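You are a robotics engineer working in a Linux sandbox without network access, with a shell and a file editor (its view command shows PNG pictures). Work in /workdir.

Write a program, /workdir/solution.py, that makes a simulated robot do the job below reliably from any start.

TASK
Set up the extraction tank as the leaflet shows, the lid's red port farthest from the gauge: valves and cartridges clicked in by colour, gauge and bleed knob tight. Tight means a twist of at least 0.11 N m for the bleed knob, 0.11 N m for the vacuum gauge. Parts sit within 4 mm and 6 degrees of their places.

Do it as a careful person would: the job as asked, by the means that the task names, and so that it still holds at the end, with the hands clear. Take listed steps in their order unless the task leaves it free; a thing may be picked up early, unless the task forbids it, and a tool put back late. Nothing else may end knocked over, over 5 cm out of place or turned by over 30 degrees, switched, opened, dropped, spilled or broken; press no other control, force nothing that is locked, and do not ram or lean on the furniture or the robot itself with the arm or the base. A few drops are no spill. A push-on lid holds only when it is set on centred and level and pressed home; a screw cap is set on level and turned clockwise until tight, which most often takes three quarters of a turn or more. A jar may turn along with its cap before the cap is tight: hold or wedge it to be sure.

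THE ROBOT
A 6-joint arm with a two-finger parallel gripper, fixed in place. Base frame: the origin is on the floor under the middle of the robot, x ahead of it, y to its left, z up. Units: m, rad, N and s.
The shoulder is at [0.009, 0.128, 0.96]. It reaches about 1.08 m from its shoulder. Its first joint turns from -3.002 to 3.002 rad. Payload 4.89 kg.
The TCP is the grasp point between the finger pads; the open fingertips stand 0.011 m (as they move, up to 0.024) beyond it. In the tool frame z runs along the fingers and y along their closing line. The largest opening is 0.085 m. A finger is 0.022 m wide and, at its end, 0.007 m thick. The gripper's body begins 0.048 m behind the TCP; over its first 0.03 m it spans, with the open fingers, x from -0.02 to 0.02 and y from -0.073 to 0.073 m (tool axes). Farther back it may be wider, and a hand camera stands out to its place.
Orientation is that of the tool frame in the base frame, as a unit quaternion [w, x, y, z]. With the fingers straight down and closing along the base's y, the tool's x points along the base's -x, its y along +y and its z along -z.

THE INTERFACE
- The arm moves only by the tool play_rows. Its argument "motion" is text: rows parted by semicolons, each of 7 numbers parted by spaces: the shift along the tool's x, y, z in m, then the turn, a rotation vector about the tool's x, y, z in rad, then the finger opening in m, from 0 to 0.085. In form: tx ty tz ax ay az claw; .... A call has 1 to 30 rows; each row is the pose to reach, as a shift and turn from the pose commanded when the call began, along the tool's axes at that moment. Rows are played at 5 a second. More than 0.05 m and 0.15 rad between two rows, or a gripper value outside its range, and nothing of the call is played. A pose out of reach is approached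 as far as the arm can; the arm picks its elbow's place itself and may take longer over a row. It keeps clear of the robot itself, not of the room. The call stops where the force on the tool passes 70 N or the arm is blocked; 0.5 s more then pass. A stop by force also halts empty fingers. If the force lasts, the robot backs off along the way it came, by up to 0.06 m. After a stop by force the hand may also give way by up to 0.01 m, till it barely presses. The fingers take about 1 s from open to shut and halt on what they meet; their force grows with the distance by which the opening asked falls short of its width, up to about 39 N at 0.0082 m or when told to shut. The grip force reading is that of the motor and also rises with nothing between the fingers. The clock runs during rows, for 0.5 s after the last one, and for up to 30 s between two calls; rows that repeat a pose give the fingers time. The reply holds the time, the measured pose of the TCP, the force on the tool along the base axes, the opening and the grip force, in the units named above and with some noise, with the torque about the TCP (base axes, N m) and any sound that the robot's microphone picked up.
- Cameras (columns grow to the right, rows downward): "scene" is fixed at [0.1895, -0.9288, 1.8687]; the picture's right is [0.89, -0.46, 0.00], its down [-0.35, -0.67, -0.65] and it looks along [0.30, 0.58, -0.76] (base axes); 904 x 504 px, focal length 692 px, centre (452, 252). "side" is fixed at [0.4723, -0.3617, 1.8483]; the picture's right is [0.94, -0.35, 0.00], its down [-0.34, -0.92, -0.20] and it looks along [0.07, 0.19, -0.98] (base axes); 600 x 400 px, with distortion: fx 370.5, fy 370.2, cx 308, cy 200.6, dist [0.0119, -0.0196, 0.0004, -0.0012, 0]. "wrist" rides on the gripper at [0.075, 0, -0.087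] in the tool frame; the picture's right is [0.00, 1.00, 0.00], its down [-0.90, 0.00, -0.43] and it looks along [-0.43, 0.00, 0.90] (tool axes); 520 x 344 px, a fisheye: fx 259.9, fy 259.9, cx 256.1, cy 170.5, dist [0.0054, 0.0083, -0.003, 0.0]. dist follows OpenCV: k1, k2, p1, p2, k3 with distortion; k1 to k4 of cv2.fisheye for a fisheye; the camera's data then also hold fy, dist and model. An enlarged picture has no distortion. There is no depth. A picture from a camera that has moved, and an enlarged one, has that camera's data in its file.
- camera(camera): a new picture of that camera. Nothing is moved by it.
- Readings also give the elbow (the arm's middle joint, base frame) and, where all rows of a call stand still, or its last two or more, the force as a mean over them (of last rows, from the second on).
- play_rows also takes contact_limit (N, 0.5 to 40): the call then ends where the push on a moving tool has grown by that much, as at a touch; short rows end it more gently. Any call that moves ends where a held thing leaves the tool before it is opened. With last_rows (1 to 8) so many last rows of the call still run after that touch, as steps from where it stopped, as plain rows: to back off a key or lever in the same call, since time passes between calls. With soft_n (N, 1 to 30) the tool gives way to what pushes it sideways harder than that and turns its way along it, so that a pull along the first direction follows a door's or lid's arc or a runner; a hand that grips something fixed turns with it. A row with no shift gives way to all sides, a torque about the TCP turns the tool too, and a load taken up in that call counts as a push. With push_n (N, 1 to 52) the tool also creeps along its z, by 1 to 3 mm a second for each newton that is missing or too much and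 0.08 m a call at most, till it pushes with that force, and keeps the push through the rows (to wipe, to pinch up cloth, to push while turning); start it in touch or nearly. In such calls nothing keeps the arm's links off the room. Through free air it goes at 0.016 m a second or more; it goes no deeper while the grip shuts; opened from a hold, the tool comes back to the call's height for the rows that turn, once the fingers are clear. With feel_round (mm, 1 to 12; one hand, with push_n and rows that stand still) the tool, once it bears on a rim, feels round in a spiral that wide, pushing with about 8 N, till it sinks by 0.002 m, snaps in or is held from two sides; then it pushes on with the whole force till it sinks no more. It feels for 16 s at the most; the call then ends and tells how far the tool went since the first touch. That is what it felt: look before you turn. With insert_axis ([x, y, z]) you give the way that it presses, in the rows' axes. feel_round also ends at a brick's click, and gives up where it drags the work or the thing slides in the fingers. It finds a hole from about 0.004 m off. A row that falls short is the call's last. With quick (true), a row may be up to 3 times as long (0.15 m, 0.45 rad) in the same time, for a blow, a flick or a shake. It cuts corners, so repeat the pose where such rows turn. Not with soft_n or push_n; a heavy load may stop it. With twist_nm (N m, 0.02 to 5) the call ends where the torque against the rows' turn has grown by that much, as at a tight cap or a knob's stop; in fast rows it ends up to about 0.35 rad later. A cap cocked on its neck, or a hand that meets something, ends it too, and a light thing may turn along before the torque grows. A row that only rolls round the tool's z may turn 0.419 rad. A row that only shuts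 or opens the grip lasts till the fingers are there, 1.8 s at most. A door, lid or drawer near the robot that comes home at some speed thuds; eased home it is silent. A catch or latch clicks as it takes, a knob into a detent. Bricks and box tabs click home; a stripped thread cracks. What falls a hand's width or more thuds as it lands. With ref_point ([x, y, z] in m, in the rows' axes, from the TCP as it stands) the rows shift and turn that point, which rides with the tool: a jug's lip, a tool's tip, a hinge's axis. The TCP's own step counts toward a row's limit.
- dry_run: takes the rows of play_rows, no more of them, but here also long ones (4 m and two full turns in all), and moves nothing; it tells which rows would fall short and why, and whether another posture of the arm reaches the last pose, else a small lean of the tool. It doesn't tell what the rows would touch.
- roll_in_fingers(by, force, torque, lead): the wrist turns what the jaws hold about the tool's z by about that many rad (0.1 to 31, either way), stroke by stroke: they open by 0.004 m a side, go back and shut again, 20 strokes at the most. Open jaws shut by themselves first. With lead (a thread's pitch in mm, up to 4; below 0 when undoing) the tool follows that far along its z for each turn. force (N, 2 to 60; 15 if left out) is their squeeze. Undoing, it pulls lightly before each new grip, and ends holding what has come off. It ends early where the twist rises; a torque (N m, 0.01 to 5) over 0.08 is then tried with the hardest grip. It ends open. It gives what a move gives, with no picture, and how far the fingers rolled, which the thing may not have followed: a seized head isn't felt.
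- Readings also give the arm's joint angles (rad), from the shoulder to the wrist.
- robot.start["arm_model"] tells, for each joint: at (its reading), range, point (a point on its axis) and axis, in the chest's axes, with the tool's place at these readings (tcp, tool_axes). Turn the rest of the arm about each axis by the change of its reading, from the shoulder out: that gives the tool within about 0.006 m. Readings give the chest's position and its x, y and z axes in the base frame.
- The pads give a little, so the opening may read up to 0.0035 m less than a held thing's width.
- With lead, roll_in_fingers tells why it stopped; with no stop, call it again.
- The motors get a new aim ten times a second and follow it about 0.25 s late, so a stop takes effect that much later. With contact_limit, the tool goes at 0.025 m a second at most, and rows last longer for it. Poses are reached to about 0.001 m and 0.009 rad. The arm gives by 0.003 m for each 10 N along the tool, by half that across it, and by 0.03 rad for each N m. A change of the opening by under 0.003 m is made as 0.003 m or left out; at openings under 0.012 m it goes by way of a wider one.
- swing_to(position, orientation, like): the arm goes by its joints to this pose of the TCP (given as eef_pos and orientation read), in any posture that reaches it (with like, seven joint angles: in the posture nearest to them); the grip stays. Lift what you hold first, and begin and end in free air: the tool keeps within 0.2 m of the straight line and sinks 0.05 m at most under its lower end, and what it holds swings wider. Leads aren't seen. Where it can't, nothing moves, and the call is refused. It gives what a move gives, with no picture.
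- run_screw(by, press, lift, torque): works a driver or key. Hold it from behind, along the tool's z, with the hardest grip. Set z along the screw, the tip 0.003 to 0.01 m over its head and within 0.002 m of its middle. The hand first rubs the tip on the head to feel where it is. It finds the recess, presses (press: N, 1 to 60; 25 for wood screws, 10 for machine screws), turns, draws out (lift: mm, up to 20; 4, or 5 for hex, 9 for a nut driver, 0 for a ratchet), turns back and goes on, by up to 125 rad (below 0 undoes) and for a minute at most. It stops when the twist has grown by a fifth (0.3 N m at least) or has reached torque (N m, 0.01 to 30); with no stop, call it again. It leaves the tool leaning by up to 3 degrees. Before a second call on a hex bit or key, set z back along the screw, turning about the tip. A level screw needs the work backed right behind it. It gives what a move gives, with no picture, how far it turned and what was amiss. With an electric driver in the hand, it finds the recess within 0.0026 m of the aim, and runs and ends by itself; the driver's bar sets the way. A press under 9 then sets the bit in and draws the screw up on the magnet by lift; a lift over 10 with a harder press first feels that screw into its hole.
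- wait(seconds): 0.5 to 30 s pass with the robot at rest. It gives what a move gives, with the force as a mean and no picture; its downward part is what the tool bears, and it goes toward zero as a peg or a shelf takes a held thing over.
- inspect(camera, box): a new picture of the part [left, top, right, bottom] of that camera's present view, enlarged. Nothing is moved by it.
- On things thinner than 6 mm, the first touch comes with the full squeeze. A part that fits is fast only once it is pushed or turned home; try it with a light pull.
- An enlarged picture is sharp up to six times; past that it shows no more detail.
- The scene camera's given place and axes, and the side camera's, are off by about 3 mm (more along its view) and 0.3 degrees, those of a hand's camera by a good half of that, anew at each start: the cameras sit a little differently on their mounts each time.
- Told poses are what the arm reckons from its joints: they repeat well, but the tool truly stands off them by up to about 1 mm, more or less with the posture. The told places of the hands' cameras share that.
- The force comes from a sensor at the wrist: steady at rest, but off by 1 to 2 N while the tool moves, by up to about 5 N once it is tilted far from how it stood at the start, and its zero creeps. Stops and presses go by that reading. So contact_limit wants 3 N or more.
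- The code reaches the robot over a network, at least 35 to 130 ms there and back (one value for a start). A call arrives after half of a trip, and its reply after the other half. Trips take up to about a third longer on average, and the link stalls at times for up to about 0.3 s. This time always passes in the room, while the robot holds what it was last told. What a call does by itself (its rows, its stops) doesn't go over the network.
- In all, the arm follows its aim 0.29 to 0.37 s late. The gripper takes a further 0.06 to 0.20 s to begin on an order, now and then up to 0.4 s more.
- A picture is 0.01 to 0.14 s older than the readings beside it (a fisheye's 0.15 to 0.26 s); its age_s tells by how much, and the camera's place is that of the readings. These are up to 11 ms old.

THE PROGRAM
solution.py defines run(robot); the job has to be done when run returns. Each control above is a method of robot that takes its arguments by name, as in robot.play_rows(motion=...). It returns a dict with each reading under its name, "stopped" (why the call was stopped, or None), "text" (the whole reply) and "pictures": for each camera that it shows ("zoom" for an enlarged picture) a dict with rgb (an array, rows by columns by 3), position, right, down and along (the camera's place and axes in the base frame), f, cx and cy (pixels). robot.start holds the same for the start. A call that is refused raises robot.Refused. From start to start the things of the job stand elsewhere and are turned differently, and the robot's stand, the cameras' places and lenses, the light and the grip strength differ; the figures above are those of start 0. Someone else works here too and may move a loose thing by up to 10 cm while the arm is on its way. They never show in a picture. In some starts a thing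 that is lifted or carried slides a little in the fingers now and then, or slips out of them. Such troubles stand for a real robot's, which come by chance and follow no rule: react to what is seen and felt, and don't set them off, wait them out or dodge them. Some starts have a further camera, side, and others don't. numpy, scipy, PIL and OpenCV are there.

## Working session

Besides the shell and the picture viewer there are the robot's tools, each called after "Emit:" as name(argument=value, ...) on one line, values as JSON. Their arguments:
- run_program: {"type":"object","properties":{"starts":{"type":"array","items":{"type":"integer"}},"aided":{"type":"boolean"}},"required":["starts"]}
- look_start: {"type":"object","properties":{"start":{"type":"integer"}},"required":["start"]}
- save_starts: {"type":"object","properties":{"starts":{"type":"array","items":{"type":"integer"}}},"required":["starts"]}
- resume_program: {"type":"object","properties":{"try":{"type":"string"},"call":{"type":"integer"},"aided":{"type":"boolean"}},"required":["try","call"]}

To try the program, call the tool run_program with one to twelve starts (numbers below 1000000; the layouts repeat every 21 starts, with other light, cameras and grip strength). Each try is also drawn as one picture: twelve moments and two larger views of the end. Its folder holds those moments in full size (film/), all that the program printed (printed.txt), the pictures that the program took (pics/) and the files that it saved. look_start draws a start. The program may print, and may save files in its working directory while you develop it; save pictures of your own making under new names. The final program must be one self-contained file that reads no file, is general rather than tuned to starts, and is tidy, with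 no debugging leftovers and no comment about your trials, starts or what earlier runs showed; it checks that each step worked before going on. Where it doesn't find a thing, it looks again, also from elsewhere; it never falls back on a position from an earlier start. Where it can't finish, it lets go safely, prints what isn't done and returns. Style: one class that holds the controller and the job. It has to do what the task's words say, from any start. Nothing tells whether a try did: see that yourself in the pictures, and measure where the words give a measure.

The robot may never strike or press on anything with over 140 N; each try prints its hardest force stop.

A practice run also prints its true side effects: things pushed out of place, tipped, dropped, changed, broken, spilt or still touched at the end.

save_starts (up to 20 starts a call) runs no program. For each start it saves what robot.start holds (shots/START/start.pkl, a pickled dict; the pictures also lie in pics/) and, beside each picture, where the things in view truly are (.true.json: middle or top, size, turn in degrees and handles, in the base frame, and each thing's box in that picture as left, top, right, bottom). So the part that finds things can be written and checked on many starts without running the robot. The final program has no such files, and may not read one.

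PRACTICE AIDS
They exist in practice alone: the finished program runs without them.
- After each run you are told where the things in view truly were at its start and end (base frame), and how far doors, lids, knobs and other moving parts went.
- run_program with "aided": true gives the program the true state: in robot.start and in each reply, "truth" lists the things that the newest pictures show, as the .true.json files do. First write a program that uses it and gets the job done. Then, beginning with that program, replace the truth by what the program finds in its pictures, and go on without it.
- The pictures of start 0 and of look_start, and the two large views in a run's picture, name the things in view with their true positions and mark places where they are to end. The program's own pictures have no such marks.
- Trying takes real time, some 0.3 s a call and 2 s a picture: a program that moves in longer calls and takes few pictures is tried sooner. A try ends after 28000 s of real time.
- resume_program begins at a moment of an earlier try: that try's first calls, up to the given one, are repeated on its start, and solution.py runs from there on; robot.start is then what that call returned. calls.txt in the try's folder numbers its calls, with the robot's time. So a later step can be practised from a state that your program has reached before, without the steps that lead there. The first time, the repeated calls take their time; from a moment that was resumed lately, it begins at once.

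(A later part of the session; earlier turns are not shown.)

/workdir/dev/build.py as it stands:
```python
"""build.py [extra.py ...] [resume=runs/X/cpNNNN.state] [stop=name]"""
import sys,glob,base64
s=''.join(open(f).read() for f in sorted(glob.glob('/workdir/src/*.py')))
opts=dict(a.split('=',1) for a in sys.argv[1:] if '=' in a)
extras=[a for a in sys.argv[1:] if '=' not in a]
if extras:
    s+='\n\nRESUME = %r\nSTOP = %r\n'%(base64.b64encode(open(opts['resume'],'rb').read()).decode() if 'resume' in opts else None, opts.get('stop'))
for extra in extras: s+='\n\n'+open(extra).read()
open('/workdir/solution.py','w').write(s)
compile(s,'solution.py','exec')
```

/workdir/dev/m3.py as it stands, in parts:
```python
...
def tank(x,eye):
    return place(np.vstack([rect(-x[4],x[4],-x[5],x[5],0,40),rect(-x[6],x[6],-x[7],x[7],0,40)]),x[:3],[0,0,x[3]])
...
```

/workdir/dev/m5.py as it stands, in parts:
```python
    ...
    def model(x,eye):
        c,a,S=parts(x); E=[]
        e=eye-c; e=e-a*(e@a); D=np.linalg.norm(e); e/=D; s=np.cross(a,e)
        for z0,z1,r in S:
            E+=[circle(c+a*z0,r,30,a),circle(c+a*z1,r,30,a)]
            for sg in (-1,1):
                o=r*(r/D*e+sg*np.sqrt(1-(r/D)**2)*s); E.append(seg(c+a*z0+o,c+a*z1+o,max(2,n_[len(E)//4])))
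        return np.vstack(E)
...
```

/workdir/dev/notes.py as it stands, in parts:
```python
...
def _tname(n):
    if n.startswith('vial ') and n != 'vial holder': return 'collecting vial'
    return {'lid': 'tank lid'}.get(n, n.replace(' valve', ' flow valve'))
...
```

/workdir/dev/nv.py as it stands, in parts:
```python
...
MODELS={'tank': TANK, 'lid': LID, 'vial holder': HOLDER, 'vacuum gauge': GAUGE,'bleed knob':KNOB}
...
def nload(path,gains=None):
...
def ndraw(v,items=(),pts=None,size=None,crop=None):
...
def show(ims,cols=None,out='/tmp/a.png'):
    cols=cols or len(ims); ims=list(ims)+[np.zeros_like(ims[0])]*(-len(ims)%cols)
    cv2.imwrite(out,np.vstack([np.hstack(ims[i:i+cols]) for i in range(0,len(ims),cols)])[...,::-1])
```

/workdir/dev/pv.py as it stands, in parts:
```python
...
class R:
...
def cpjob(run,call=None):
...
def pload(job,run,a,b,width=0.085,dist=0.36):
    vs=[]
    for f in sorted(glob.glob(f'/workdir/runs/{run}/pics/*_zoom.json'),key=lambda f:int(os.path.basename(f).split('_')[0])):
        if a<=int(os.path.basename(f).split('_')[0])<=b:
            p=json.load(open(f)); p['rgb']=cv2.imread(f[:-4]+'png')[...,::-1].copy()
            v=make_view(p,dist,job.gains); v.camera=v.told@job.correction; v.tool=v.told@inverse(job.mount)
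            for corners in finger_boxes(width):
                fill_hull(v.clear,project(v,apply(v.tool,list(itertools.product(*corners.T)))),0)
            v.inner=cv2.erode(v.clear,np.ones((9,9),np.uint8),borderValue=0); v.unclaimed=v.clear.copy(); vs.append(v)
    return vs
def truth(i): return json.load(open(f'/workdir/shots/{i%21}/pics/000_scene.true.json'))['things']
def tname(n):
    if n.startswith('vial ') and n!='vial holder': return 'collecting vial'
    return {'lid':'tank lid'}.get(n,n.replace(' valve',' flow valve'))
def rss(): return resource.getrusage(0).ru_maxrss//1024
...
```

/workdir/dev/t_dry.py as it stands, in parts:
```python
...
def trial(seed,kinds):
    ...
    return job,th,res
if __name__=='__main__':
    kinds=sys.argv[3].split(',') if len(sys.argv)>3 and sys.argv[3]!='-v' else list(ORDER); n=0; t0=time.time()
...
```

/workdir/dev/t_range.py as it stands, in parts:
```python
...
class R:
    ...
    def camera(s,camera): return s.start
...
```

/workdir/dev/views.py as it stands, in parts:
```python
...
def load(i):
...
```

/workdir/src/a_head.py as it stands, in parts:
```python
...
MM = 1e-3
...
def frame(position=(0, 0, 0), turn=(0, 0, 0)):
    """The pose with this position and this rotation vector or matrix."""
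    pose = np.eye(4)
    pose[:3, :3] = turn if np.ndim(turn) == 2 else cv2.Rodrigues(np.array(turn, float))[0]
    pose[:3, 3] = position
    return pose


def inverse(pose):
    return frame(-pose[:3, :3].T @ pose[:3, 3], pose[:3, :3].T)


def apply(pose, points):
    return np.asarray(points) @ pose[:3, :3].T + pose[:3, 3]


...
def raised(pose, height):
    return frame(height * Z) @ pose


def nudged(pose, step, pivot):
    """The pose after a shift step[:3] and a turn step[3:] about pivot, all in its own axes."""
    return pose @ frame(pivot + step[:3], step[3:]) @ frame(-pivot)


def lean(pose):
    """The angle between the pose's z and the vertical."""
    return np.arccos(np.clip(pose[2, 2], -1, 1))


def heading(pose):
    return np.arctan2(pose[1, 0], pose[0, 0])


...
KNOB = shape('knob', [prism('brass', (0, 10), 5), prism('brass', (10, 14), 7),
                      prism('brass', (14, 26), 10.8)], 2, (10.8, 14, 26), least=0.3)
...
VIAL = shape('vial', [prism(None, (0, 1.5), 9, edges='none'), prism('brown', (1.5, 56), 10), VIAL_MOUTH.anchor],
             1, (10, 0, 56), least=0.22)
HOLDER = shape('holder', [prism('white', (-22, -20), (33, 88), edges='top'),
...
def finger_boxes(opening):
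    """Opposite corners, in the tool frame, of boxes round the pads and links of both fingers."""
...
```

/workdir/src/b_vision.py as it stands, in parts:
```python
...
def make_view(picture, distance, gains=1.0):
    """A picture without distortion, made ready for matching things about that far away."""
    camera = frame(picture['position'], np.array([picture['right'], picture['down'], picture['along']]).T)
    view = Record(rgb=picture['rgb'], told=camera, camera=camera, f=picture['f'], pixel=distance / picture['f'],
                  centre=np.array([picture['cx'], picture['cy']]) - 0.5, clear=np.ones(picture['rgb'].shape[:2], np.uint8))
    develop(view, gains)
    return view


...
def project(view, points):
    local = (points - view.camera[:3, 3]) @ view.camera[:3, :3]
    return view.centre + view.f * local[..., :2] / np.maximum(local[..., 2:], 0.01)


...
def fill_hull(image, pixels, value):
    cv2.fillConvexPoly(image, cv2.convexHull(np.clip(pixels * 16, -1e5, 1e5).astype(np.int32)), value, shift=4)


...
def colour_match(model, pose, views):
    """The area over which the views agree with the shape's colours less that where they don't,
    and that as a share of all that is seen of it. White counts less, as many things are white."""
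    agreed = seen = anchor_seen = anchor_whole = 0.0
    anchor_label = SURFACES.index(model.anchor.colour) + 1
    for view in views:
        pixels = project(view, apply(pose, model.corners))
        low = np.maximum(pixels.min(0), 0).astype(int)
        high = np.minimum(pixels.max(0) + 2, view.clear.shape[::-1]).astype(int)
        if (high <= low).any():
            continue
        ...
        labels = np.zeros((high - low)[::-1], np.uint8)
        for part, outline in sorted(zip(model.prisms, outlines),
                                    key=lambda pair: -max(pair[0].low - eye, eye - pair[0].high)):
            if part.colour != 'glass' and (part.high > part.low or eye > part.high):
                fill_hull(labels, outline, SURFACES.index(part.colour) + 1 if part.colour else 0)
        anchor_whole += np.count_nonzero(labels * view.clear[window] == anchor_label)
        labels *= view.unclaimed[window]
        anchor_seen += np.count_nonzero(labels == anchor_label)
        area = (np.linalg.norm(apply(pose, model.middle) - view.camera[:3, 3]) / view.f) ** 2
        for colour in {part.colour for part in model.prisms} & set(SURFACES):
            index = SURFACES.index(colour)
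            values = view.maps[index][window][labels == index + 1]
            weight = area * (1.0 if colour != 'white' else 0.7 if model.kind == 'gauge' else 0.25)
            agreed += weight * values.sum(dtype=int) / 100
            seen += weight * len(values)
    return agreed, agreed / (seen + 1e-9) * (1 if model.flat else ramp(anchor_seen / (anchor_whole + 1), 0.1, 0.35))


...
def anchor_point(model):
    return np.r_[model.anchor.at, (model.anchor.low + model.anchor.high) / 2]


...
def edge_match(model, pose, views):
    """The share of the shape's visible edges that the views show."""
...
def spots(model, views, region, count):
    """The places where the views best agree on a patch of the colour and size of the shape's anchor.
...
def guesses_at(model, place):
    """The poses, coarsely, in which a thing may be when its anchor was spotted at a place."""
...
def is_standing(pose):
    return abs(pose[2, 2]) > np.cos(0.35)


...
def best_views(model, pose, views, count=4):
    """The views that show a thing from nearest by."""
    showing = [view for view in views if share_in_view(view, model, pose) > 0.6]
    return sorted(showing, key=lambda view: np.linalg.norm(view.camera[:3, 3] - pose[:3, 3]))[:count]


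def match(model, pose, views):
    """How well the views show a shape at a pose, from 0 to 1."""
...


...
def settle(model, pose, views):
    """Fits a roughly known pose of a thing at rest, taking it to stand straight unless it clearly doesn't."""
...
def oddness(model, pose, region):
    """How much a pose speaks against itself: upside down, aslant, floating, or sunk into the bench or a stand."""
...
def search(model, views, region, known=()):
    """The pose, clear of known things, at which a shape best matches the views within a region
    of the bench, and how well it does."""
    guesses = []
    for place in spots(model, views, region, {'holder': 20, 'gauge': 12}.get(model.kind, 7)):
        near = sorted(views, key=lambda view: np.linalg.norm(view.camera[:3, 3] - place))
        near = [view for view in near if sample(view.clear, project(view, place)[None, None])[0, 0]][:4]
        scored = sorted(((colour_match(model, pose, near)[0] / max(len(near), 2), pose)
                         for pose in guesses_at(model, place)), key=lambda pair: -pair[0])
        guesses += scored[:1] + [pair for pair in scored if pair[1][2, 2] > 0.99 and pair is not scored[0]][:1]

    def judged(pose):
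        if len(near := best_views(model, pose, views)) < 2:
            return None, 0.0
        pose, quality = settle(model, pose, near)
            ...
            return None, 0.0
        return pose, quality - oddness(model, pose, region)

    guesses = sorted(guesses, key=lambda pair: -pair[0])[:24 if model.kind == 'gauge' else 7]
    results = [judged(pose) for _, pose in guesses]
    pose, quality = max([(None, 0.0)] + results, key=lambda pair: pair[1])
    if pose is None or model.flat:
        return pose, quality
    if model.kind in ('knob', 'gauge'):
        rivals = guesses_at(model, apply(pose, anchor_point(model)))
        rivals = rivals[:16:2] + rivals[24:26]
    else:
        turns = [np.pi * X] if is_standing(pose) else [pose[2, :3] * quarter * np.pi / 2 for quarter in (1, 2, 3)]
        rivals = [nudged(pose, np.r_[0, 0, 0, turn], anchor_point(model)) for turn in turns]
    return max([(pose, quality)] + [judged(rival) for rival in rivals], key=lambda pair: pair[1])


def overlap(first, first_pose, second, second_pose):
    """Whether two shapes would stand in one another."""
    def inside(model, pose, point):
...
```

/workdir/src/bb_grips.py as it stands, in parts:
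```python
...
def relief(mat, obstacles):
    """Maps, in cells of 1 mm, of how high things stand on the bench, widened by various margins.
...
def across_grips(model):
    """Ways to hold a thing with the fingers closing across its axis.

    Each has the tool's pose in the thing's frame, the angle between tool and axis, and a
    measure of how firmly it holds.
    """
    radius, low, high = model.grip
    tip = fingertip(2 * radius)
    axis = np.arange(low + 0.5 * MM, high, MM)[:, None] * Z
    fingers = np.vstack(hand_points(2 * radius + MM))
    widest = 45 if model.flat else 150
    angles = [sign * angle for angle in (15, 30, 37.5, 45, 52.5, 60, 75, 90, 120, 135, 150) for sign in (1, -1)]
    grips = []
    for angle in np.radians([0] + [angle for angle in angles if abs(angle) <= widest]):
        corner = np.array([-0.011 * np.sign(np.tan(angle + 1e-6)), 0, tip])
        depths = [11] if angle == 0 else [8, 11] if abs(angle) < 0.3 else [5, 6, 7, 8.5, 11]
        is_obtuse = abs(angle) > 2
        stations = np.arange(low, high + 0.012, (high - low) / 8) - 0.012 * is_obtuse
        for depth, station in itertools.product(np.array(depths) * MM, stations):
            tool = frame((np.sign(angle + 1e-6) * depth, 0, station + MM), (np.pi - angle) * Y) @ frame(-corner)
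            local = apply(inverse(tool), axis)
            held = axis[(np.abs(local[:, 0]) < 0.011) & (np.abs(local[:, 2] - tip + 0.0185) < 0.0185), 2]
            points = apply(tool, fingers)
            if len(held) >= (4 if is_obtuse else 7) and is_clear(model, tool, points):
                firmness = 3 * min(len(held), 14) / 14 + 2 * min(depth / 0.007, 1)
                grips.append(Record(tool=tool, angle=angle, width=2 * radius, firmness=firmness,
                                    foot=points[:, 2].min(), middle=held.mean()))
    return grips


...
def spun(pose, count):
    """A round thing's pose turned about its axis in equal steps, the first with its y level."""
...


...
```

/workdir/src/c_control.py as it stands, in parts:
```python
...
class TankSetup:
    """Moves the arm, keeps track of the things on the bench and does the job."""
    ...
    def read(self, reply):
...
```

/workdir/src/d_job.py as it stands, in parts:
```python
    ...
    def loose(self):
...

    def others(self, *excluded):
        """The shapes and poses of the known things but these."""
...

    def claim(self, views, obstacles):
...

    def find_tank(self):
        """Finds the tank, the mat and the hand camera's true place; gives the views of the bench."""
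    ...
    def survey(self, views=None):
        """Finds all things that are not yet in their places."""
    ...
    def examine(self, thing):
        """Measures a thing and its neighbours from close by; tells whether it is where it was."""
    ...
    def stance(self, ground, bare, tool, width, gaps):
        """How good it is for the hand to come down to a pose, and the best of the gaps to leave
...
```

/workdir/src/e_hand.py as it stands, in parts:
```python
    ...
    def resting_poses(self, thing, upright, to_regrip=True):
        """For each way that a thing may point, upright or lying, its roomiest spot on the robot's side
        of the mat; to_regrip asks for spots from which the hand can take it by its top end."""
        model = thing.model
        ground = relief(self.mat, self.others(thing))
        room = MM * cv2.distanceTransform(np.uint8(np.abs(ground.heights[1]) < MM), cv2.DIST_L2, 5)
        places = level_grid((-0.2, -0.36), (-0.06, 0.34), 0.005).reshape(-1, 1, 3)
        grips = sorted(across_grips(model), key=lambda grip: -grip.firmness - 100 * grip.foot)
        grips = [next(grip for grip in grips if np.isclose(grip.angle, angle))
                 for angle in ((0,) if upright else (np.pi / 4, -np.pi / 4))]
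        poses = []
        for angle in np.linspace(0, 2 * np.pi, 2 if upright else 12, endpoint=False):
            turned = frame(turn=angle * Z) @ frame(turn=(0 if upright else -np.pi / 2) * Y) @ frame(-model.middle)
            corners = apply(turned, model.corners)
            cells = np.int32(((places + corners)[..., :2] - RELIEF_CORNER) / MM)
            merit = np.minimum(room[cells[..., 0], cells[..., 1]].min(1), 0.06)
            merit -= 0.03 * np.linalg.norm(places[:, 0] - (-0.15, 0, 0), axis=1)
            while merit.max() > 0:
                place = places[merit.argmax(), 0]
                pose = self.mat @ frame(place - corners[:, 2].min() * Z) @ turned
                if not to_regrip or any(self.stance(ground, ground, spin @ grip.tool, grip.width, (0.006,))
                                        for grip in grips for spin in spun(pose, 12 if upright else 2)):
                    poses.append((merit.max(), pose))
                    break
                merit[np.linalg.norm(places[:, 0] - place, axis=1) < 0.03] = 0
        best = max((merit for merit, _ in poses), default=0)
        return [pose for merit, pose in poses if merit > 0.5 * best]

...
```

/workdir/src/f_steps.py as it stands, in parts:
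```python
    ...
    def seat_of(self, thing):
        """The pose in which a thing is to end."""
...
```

```bash
cd /workdir && cat > /tmp/t.py <<'EOF'
import sys; __name__='x'
exec(open('/workdir/dev/t_dry.py').read())
import collections
for seed,kinds in ((242,'valve,cartridge'),(301,'vial,knob,gauge,cartridge')):
    job,th,res=trial(seed,kinds.split(','))
    print(job.tank.pose[:3,3], np.degrees(heading(job.tank.pose)))
    L=inverse(job.mat)@th.pose; print(L[:3,3],L[:3,2])
    bare,taking=relief(job.mat,job.others(th)),relief(job.mat,job.others())
    goal=job.seat_of(th) if seed==242 else job.resting_poses(th,True)[0]; giving=relief(job.mat,job.others(th)+[(th.model,goal)])
    res=collections.defaultdict(lambda:[0,0,0,0])
    for g in across_grips(th.model):
        rise=max(0.0215-g.foot,0) if seed==242 else 0
        if rise>0.01: continue
        a=round(np.degrees(g.angle))
        t=any(job.stance(taking,bare,p@g.tool,g.width,(0.0025,0.004,0.006,0.009)) for p in spun(th.pose,24))
        v=any(job.stance(giving,bare,p@g.tool,g.width,(0.003,0.005)) for p in spun(raised(goal,rise),24))
        res[a][0]+=t; res[a][1]+=v; res[a][2]+=t and v; res[a][3]+=any(job.stance(bare,bare,p@g.tool,g.width,(0.006,)) for p in spun(th.pose,2))
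    print(dict(res))
    for p in job.resting_poses(th,False): L=inverse(job.mat)@p; print(L[:3,3],L[:3,2])
EOF
python3 /tmp/t.py
```

```text
242 red valve down [-180.  162.] gap 40 red valve@135>lie red valve@90>lie red valve@90>lie red valve@90>lie red valve@90>lie FAIL the red valve could not be taken 24
[0.74 0.1  0.75] 0.07258367110017093
[-0.17  0.    0.01] [1. 0. 0.]
{0: [0, 5, 0, 0], 15: [0, 12, 0, 0], -15: [0, 12, 0, 0], 30: [0, 29, 0, 0], -30: [0, 29, 0, 0], 38: [0, 28, 0, 0], -38: [0, 28, 0, 0], 45: [0, 22, 0, 0], -45: [0, 22, 0, 0], 53: [0, 8, 0, 0], -53: [0, 28, 0, 0], -60: [0, 31, 0, 0]}
301 bleed knob lie [ -74. -394.] gap 8 bleed kno@rough>lie bleed kno@-90>lie bleed kno@-90>lie bleed kno@-90>lie bleed kno@-90>lie FAIL the bleed knob could not be taken 45
[ 0.84 -0.1   0.75] 0.032257099099336106
[-0.11 -0.07  0.01] [-1.  0.  0.]
{0: [0, 3, 0, 0], 15: [0, 10, 0, 0], -15: [0, 10, 0, 0], 30: [0, 32, 0, 0], -30: [0, 32, 0, 0], 38: [0, 37, 0, 0], -38: [0, 37, 0, 0], 45: [0, 12, 0, 0], -45: [0, 9, 0, 0], 53: [8, 0, 0, 4], -53: [8, 0, 0, 4], 60: [35, 0, 0, 35], -60: [35, 0, 0, 35], 75: [55, 0, 0, 55], -75: [55, 0, 0, 55], 90: [12, 0, 0, 12], -90: [52, 0, 0, 52], 120: [0, 0, 0, 0], -120: [0, 0, 0, 0], 135: [0, 0, 0, 0], -135: [0, 0, 0, 0], 150: [0, 0, 0, 0], -150: [0, 0, 0, 0]}
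```

```bash
cd /workdir && python3 - <<'EOF'
p='src/e_hand.py'; s=open(p).read()
s=s.replace('''        grips = sorted(across_grips(model), key=lambda grip: -grip.firmness - 100 * grip.foot)
        grips = [next(grip for grip in grips if np.isclose(grip.angle, angle))
                 for angle in ((0,) if upright else (np.pi / 4, -np.pi / 4))]
''','''        grips = sorted(across_grips(model), key=lambda grip: -grip.firmness - 100 * grip.foot)
        grips = [next(grip for grip in grips if np.isclose(grip.angle, angle) and (upright or grip.depth < 6.5 * MM))
                 for angle in ((0,) if upright else (np.pi / 4, -np.pi / 4))]
''')
open(p,'w').write(s)
p='src/bb_grips.py'; s=open(p).read()
s=s.replace("grips.append(Record(tool=tool, angle=angle, width=2 * radius, firmness=firmness,\n                                    foot","grips.append(Record(tool=tool, angle=angle, width=2 * radius, firmness=firmness, depth=depth,\n                                    foot")
open(p,'w').write(s)
EOF
cat > /tmp/t.py <<'EOF'
exec(open('/workdir/dev/pv.py').read())
for n in ('bleed knob','vacuum gauge','vial 1','red valve','red cartridge'):
    grips = sorted(across_grips(MODELS[n]), key=lambda grip: -grip.firmness - 100 * grip.foot)
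    g=next(grip for grip in grips if np.isclose(grip.angle, np.pi/4) and grip.depth<6.5*MM); print(n,g.firmness,g.foot,g.depth)
EOF
python3 /tmp/t.py
export OMP_NUM_THREADS=1 OPENBLAS_NUM_THREADS=1; (timeout 560 python3 dev/t_dry.py 200 110 valve,cartridge > /tmp/o1 2>&1 &); timeout 560 python3 dev/t_dry.py 300 50 vial,knob,gauge,cartridge > /tmp/o2 2>&1; sleep 5; cat /tmp/o1 /tmp/o2 | cut -c1-220
```

```text
bleed knob 4.285714285714286 0.003981323803710749 0.006
vacuum gauge 4.285714285714286 0.020798609216144986 0.006
vial 1 4.285714285714286 0.03447629651007816 0.006
red valve 4.285714285714286 0.013465986045829364 0.006
red cartridge 4.285714285714286 0.04171287401733314 0.006
281 red valve down [-92. 161.] gap 4  FAIL there is no room for the fingers at the red valve 9
ok 86 time 334
304 vacuum gauge down [ -72. -231.] gap 2 vial 1@0>up vacuum ga@120>lie vacuum ga@45>up vacuum ga@0 ok 43
ok 43 time 454
```

```bash
cd /workdir && cat > dev/t_det2.py <<'EOF'
"""replays find_tank + survey on the saved pictures of runs: t_det2.py RUN..."""
exec(open('/workdir/dev/pv.py').read())
def replay(run,tweak=None):
    i=int(run.split('start')[1]); job=TankSetup(R(i))
    def pic(f):
        p=json.load(open(f)); p['rgb']=cv2.imread(f[:-4]+'png')[...,::-1].copy()
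        if tweak: p['rgb']=tweak(p['rgb'])
        return p
    job.robot.camera=lambda camera: dict(pictures=dict(scene=pic(f'/workdir/runs/{run}/pics/001_scene.json')))
    files=iter(sorted(glob.glob(f'/workdir/runs/{run}/pics/*_zoom.json'),key=lambda f:int(os.path.basename(f).split('_')[0])))
    def view_from(point,radius,distance,**k):
        p=pic(next(files)); v=make_view(p,np.linalg.norm(point-p['position']),job.gains); v.camera=v.told@job.correction; v.tool=v.told@inverse(job.mount)
        for corners in finger_boxes(0.085): fill_hull(v.clear,project(v,apply(v.tool,list(itertools.product(*corners.T)))),0)
        v.inner=cv2.erode(v.clear,np.ones((9,9),np.uint8),borderValue=0); v.unclaimed=v.clear.copy(); return v
    job.view_from=view_from
    sv=job.find_tank(); return job,sv,i
def report(run,tweak=None):
    t0=time.time(); job,sv,i=replay(run,tweak); job.survey(sv); Q=[]
    for th in job.loose():
        if th.pose is None: print(run,th.name,'NONE'); continue
        cc=apply(th.pose,th.model.middle)
        T=min([t for t in truth(i) if t['name']==tname(th.name)],key=lambda t:np.linalg.norm(cc-t['centre']))
        e=(cc-T['centre'])*1e3; tl=np.degrees(lean(th.pose))
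        job.claim(sv,job.others(th)); Q.append('%s%d'%(th.model.kind[:2],100*match(th.model,th.pose,best_views(th.model,th.pose,sv))))
        if np.linalg.norm(e)>4.5 or abs(tl-T.get('tilt',0))>8: print(run,th.name,'BAD err',e.round(1),'tilt',round(tl),T.get('tilt'))
    print(run,round(time.time()-t0),'s',rss(),'MB',job.gains,' '.join(Q),flush=True)
if __name__=='__main__':
    for run in sys.argv[1:]: report(run)
EOF
export OMP_NUM_THREADS=1 OPENBLAS_NUM_THREADS=1; (timeout 570 python3 dev/t_det2.py 027_start{7,11,13,16,17,12,6,8,9} > /tmp/o1 2>&1 &); timeout 570 python3 dev/t_det2.py 027_start{10,18,19} 026_start{1,2,3,4,5,14,15} > /tmp/o2 2>&1; sleep 5; cat /tmp/o1 /tmp/o2 | cut -c1-220
```

```text
027_start7 59 s 268 MB [0.87 0.86 0.84] li86 ho93 ga80 ca79 ca80 ca88 ca81 vi34 vi42 vi39 vi36 kn68 va68 va76 va80 va77
027_start11 50 s 272 MB [0.92 0.97 0.95] li87 ho93 ga78 ca85 ca77 ca84 ca72 vi47 vi43 vi34 vi30 kn78 va74 va79 va81 va68
027_start13 51 s 274 MB [0.8  0.84 0.84] li81 ho91 ga80 ca70 ca77 ca77 ca77 vi34 vi33 vi31 vi30 kn80 va66 va74 va82 va65
027_start16 58 s 280 MB [0.82 0.8  0.74] li79 ho91 ga78 ca83 ca64 ca83 ca79 vi48 vi35 vi33 vi33 kn82 va72 va72 va85 va77
027_start17 63 s 281 MB [0.88 0.89 0.89] li88 ho88 ga64 ca85 ca72 ca81 ca85 vi47 vi45 vi28 vi22 kn74 va79 va85 va85 va70
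027_start12 56 s 285 MB [1.15 1.08 1.02] li87 ho90 ga80 ca83 ca77 ca84 ca83 vi42 vi36 vi38 vi26 kn78 va78 va80 va71 va69
027_start6 53 s 285 MB [0.95 0.99 1.  ] li87 ho87 ga72 ca78 ca76 ca81 ca78 vi35 vi31 vi26 vi24 kn66 va78 va79 va77 va63
027_start8 55 s 285 MB [0.91 0.95 0.99] li87 ho94 ga77 ca77 ca76 ca87 ca73 vi48 vi47 vi43 vi40 kn57 va67 va76 va80 va65
027_start9 vial 4 NONE
027_start9 54 s 285 MB [0.92 0.93 0.92] li82 ho93 ga73 ca74 ca71 ca83 ca79 vi46 vi38 vi27 kn67 va82 va71 va81 va64
027_start10 57 s 270 MB [1.05 1.02 1.01] li86 ho91 ga67 ca74 ca79 ca78 ca67 vi35 vi33 vi33 vi29 kn71 va67 va79 va84 va80
027_start18 blue cartridge BAD err [-3.  11.8 43.9] tilt 7 88
027_start18 63 s 274 MB [1.06 1.02 1.01] li87 ho95 ga76 ca84 ca73 ca64 ca15 vi44 vi41 vi30 vi29 kn75 va72 va83 va85 va70
027_start19 51 s 274 MB [1.21 1.2  1.2 ] li87 ho94 ga76 ca70 ca72 ca84 ca80 vi47 vi43 vi41 vi34 kn68 va72 va69 va81 va68
026_start1 56 s 277 MB [1.13 1.14 1.17] li87 ho92 ga74 ca80 ca73 ca87 ca82 vi40 vi40 vi37 vi36 kn58 va68 va67 va78 va85
026_start2 53 s 283 MB [1.   1.07 1.14] li87 ho94 ga80 ca68 ca87 ca86 ca81 vi40 vi39 vi32 vi24 kn74 va70 va78 va80 va65
026_start3 51 s 283 MB [1.01 0.99 0.99] li86 ho91 ga77 ca74 ca72 ca76 ca82 vi40 vi40 vi36 vi37 kn57 va70 va72 va87 va66
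026_start4 61 s 283 MB [1.12 1.17 1.19] li86 ho94 ga77 ca79 ca76 ca85 ca65 vi40 vi43 vi40 vi39 kn59 va72 va76 va86 va67
026_start5 53 s 283 MB [0.79 0.81 0.8 ] li82 ho92 ga79 ca70 ca62 ca80 ca78 vi42 vi38 vi34 vi22 kn59 va76 va82 va79 va69
026_start14 48 s 283 MB [0.9  0.97 1.06] li89 ho95 ga82 ca83 ca79 ca82 ca85 vi41 vi34 vi30 vi28 kn54 va77 va82 va84 va72
026_start15 44 s 296 MB [1.34 1.28 1.3 ] li87 ho93 ga73 ca83 ca84 ca83 ca82 vi66 vi39 vi38 vi33 kn77 va71 va74 va80 va66
```

```bash
cd /workdir && cat > /tmp/t.py <<'EOF'
import sys; __name__='x'
exec(open('/workdir/dev/t_det2.py').read())
ims=[]
for run in sys.argv[1:]:
    job,sv,i=replay(run); job.survey(sv)
    out=[]
    for T in [t for t in truth(i) if t['name']=='collecting vial']:
        pose=frame(np.array(T['centre'])-VIAL.middle)
        if T['tilt']>5: continue
        job.claim(sv,[(m,p) for m,p in job.others() if np.linalg.norm(apply(p,m.middle)-T['centre'])>0.01])
        near=best_views(VIAL,pose,sv); p,q=settle(VIAL,pose,near)
        out.append(f"q{q:.2f} c{colour_match(VIAL,p,near)[1]:.2f} e{edge_match(VIAL,p,near):.2f} d{1e3*np.linalg.norm(p[:3,3]-pose[:3,3]):.0f}")
        if q<0.3: ims+=[ndraw(v,[(VIAL,p)],crop=(apply(p,VIAL.middle),0.055),size=260) for v in (near*2)[:4]]
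    job.claim(sv,job.others())
    p,q=search(VIAL,sv,(job.mat,(-0.3,-0.58),(0.16,0.52),0),job.others())
    print(run,out,'next best %.2f'%q,p is not None and apply(inverse(job.mat),p[:3,3]),flush=True)
if ims: show(ims,4,out='/tmp/a%s.png'%len(sys.argv))
EOF
export OMP_NUM_THREADS=1 OPENBLAS_NUM_THREADS=1; (python3 /tmp/t.py 027_start9 027_start17 027_start6 > /tmp/o1 2>&1 &) ; python3 /tmp/t.py 026_start5 026_start2 027_start12 026_start14 > /tmp/o2 2>&1; cat /tmp/o1 /tmp/o2
```

```text
027_start9 ['q0.39 c0.18 e0.60 d2', 'q0.27 c0.10 e0.45 d1', 'q0.46 c0.24 e0.68 d1', 'q0.20 c-0.07 e0.39 d1'] next best 0.21 [-0.19 -0.16 -0.  ]
027_start17 ['q0.18 c0.07 e0.28 d56', 'q0.47 c0.35 e0.60 d2', 'q0.29 c0.07 e0.51 d1', 'q0.46 c0.44 e0.48 d3'] next best 0.00 False
027_start6 ['q0.27 c0.08 e0.46 d1', 'q0.30 c0.22 e0.38 d55', 'q0.35 c0.19 e0.52 d1', 'q0.30 c0.13 e0.48 d1'] next best 0.00 False
026_start5 ['q0.34 c0.07 e0.62 d1', 'q0.22 c-0.00 e0.44 d1', 'q0.38 c0.14 e0.61 d1', 'q0.42 c0.36 e0.48 d1'] next best 0.00 False
026_start2 ['q0.25 c0.05 e0.44 d1', 'q0.40 c0.36 e0.44 d1', 'q0.33 c0.19 e0.46 d1', 'q0.38 c0.36 e0.41 d2'] next best 0.00 False
027_start12 ['q0.38 c0.29 e0.47 d1', 'q0.37 c0.25 e0.48 d1', 'q0.42 c0.26 e0.59 d1', 'q0.26 c0.11 e0.41 d0'] next best 0.00 False
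026_start14 ['q0.40 c0.27 e0.53 d1', 'q0.27 c0.06 e0.47 d1', 'q0.34 c0.13 e0.55 d0', 'q0.30 c0.15 e0.45 d1'] next best 0.00 False
```

View /tmp/a4.png

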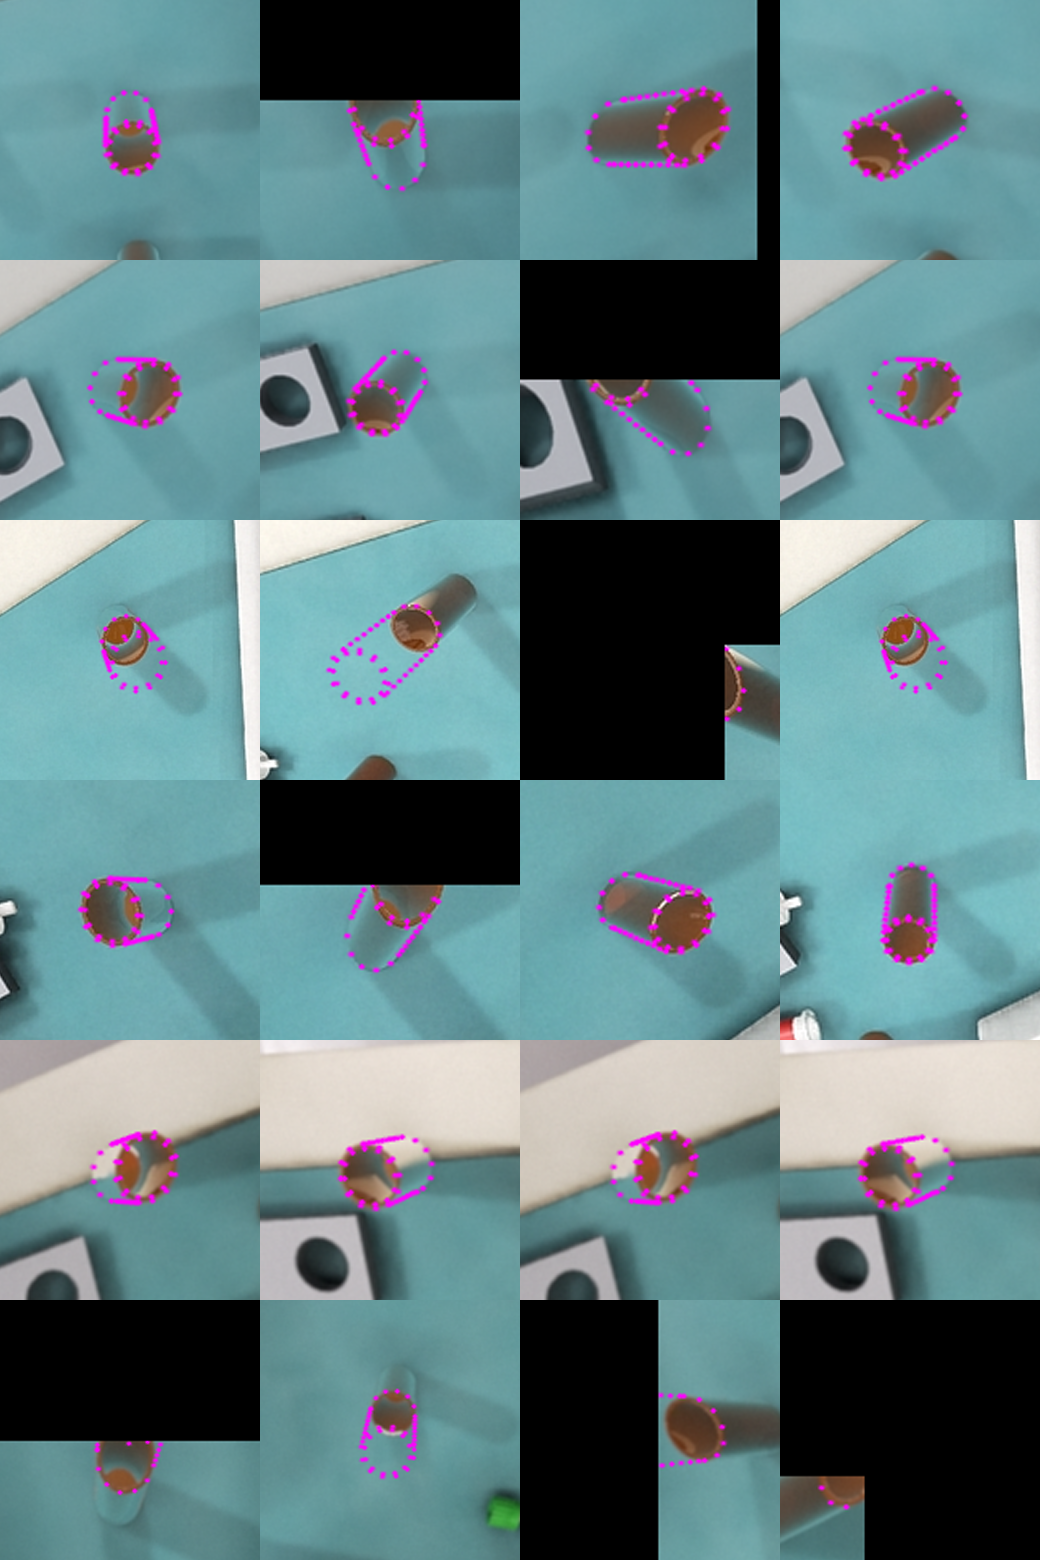

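```bash
cd /workdir && python3 - <<'EOF'
p='src/b_vision.py'; s=open(p).read()
s=s.replace('''    and that as a share of all that is seen of it. White counts less, as many things are white."""''','''    and that as a share of all that is seen of it. White counts less, as many things are white,
    and brown glass need not show when seen from its end."""''')
s=s.replace('''        area = (np.linalg.norm(apply(pose, model.middle) - view.camera[:3, 3]) / view.f) ** 2
''','''        distance = np.linalg.norm(apply(pose, model.middle) - view.camera[:3, 3])
        area = (distance / view.f) ** 2
''')
s=s.replace('''            weight = area * (1.0 if''','''            if colour == 'brown' and abs(eye - model.middle[2]) > 0.9 * distance:
                values = np.maximum(values, -5)
            weight = area * (1.0 if''')
open(p,'w').write(s)
EOF
export OMP_NUM_THREADS=1 OPENBLAS_NUM_THREADS=1; (python3 /tmp/t.py 027_start9 027_start17 027_start6 > /tmp/o1 2>&1 &) ; python3 /tmp/t.py 026_start5 026_start2 027_start12 026_start14 > /tmp/o2 2>&1; cat /tmp/o1 /tmp/o2
cat > /tmp/t2.py <<'EOF'
import sys; __name__='x'
exec(open('/workdir/dev/t_det2.py').read())
job,sv,i=replay('027_start18'); job.survey(sv)
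th=job.things['blue cartridge']; m=th.model
T=[t for t in truth(i) if t['name']=='blue cartridge'][0]; print(T)
job.claim(sv,job.others(th))
print(apply(inverse(job.mat),np.array(spots(m,sv,(job.mat,(-0.3,-0.58),(0.16,0.52),0),7))), apply(inverse(job.mat),T['centre']))
near=best_views(m,frame(T['centre']),sv)
ims=[ndraw(v,[(m,th.pose)],crop=(np.array(T['centre']),0.08),size=300) for v in near]
for v in near: v.rgb=v.rgb*v.unclaimed[...,None]
show(ims+[ndraw(v,[],crop=(np.array(T['centre']),0.08),size=300) for v in near],len(near))
for g in guesses_at(m,spots(m,sv,(job.mat,(-0.3,-0.58),(0.16,0.52),0),7)[0])[:16:2]:
    p,q=settle(m,g,best_views(m,g,sv)); print(round(q,2),round(oddness(m,p,(job.mat,0,0,0)),2),(apply(p,m.middle)-T['centre'])*1e3,p[:3,2])
EOF
python3 /tmp/t2.py
```

```text
027_start9 ['q0.43 c0.27 e0.60 d2', 'q0.33 c0.22 e0.45 d1', 'q0.52 c0.36 e0.67 d1', 'q0.25 c0.12 e0.39 d1'] next best 0.00 False
027_start17 ['q0.29 c0.09 e0.48 d2', 'q0.50 c0.41 e0.59 d2', 'q0.37 c0.23 e0.51 d1', 'q0.46 c0.44 e0.48 d3'] next best 0.00 False
027_start6 ['q0.35 c0.23 e0.46 d1', 'q0.27 c0.08 e0.46 d1', 'q0.39 c0.26 e0.52 d1', 'q0.35 c0.21 e0.49 d1'] next best 0.00 False
026_start5 ['q0.42 c0.23 e0.61 d1', 'q0.31 c0.17 e0.44 d1', 'q0.45 c0.29 e0.61 d1', 'q0.45 c0.43 e0.48 d1'] next best 0.00 False
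026_start2 ['q0.31 c0.18 e0.44 d1', 'q0.43 c0.42 e0.44 d1', 'q0.38 c0.30 e0.47 d1', 'q0.47 c0.43 e0.50 d3'] next best 0.00 False
027_start12 ['q0.43 c0.38 e0.47 d1', 'q0.39 c0.29 e0.49 d1', 'q0.47 c0.36 e0.59 d1', 'q0.33 c0.24 e0.42 d0'] next best 0.00 False
026_start14 ['q0.44 c0.34 e0.54 d1', 'q0.35 c0.23 e0.48 d1', 'q0.38 c0.19 e0.56 d0', 'q0.34 c0.21 e0.46 d1'] next best 0.00 False
{'name': 'blue cartridge', 'centre': [0.517, -0.186, 0.757], 'size': [0.02, 0.02, 0.074], 'yaw': 91.0, 'tilt': 88, 'foot_top_z': [0.745, 0.768], 'box': [504, 383, 543, 426]}
[[-0.22 -0.31  0.02]
 [-0.22 -0.29  0.04]
 [-0.22 -0.27  0.06]
 [-0.23 -0.32  0.06]] [-0.22 -0.29  0.01]
0.42 0.24 [-16.3  -23.05   8.65] [ 0.86  0.17 -0.48]
0.44 0.16 [-16.59 -21.36  15.73] [ 0.8   0.18 -0.57]
0.38 0.0 [ -7.94 -34.41  15.45] [ 0.44  0.81 -0.39]
0.38 0.19 [ 12.41 -34.58   4.3 ] [-0.45  0.87 -0.2 ]
0.42 0.36 [ 11.98 -12.61  -2.62] [-0.77 -0.34  0.53]
0.44 0.21 [17.18 -9.98 14.99] [-0.67 -0.39 -0.63]
0.8 0.0 [ 0.01 -0.2   1.55] [ 0.02 -1.    0.04]
0.77 0.0 [-0.03 -0.26  1.51] [ 0.02 -1.    0.05]
```

View /tmp/a.png

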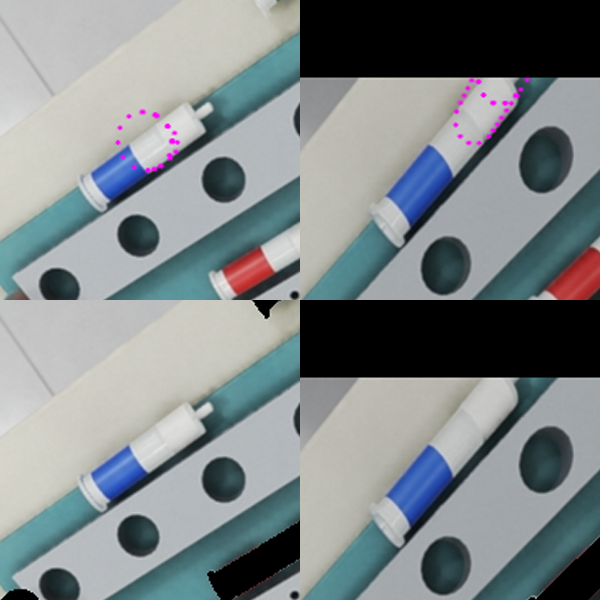

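```bash
cd /workdir && python3 - <<'EOF'
p='src/b_vision.py'; s=open(p).read()
old=s[s.index("    guesses = []\n    for place in spots("):s.index("        near = sorted(views, key=lambda view: np.linalg.norm(view.camera[:3, 3] - place))")]
s=s.replace(old,'''    places = spots(model, views, region, {'holder': 20, 'gauge': 12}.get(model.kind, 7))
    guesses = []
    for place in places:
''')
old=s[s.index("    if model.kind in ('knob', 'gauge'):\n        rivals"):s.index("    return max([(pose, quality)] + [judged(rival)")]
s=s.replace(old,'''    turns = [np.pi * X] if is_standing(pose) else [pose[2, :3] * quarter * np.pi / 2 for quarter in (1, 2, 3)]
    rivals = [nudged(pose, np.r_[0, 0, 0, turn], anchor_point(model)) for turn in turns]
    doubtful = [apply(pose, anchor_point(model))] * (model.kind in ('knob', 'gauge'))
    for place in doubtful + places[:int(quality < 1.6 * model.least)]:
        rivals += [rival for rival in guesses_at(model, place)[:26] if abs(rival[2, 2]) > 0.99]
        rivals += guesses_at(model, place)[:16:2]
''')
open(p,'w').write(s)
EOF
export OMP_NUM_THREADS=1 OPENBLAS_NUM_THREADS=1; (timeout 570 python3 dev/t_det2.py 027_start{18,9,7,13,16,17} > /tmp/o1 2>&1 &); timeout 570 python3 dev/t_det2.py 027_start{10,19,8} 026_start{2,3,14,15} > /tmp/o2 2>&1; sleep 5; cat /tmp/o1 /tmp/o2 | cut -c1-220
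cat > /tmp/t.py <<'EOF'
exec(open('/workdir/dev/pv.py').read())
job=cpjob('027_start17',119)
for n in (4,9,14,19,22):
    d=nload(f'027_start17:{n}',np.array([.88,.89,.89]))
    for k,(p,pl) in d.things.items(): job.things[k].pose=p; job.things[k].placed=pl
    th=job.things['bleed knob']; it=iter(d.views); job.view_from=lambda *a,**k: next(it)
    t0=time.time(); ok=job.examine(th); print(n,ok,np.degrees(lean(th.pose)).round(),apply(th.pose,KNOB.middle)*1e3,round(time.time()-t0))
EOF
python3 /tmp/t.py
```

```text
027_start18 56 s 268 MB [1.06 1.02 1.01] li87 ho95 ga76 ca84 ca73 ca64 ca79 vi46 vi43 vi38 vi35 kn75 va72 va83 va85 va70
027_start9 61 s 273 MB [0.92 0.93 0.92] li82 ho93 ga73 ca74 ca71 ca83 ca79 vi52 vi43 vi32 vi25 kn67 va82 va71 va81 va64
027_start7 53 s 274 MB [0.87 0.86 0.84] li86 ho93 ga80 ca79 ca80 ca88 ca81 vi49 vi46 vi36 vi42 kn68 va68 va76 va80 va78
027_start13 48 s 276 MB [0.8  0.84 0.84] li81 ho91 ga80 ca70 ca77 ca77 ca77 vi39 vi36 vi37 vi39 kn80 va66 va74 va82 va65
027_start16 50 s 280 MB [0.82 0.8  0.74] li79 ho91 ga78 ca83 ca64 ca83 ca79 vi54 vi40 vi39 vi37 kn82 va72 va72 va85 va77
027_start17 64 s 283 MB [0.88 0.89 0.89] li88 ho88 ga64 ca85 ca72 ca81 ca85 vi49 vi45 vi36 vi28 kn74 va79 va85 va85 va69
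027_start10 55 s 268 MB [1.05 1.02 1.01] li86 ho91 ga67 ca74 ca79 ca78 ca67 vi41 vi39 vi38 vi37 kn71 va67 va79 va84 va80
027_start19 47 s 272 MB [1.21 1.2  1.2 ] li87 ho94 ga76 ca70 ca72 ca84 ca80 vi51 vi48 vi47 vi41 kn68 va72 va69 va81 va68
027_start8 64 s 274 MB [0.91 0.95 0.99] li87 ho94 ga77 ca77 ca76 ca87 ca73 vi51 vi51 vi53 vi43 kn57 va67 va76 va80 va65
026_start2 53 s 276 MB [1.   1.07 1.14] li87 ho94 ga80 ca68 ca87 ca86 ca81 vi46 vi43 vi38 vi31 kn74 va70 va78 va80 va65
026_start3 48 s 284 MB [1.01 0.99 0.99] li86 ho91 ga77 ca74 ca72 ca76 ca82 vi48 vi40 vi44 vi44 kn57 va70 va72 va87 va66
026_start14 47 s 284 MB [0.9  0.97 1.06] li89 ho95 ga82 ca83 ca79 ca82 ca85 vi44 vi33 vi37 vi35 kn54 va77 va82 va84 va72
026_start15 42 s 284 MB [1.34 1.28 1.3 ] li87 ho93 ga73 ca83 ca84 ca83 ca82 vi66 vi43 vi42 vi41 kn77 va71 va74 va80 va66
4 True 90.0 [ 863.71 -456.81  759.86] 4
9 True 90.0 [ 707.68 -173.27  759.62] 3
14 True 90.0 [ 706.85 -174.4   759.35] 4
19 True 90.0 [ 703.03 -170.95  759.76] 4
22 True 90.0 [ 703.28 -171.82  759.8 ] 2
```

```bash
cd /workdir && sed -i 's/1, (10, 0, 56), least=0.22)/1, (10, 0, 56), least=0.2)/' src/a_head.py && python3 dev/build.py dev/notes.py; rm -rf runs/01[1-9]_* runs/02[0-4]_*/n*.jpg
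```

```text
(no output)
```

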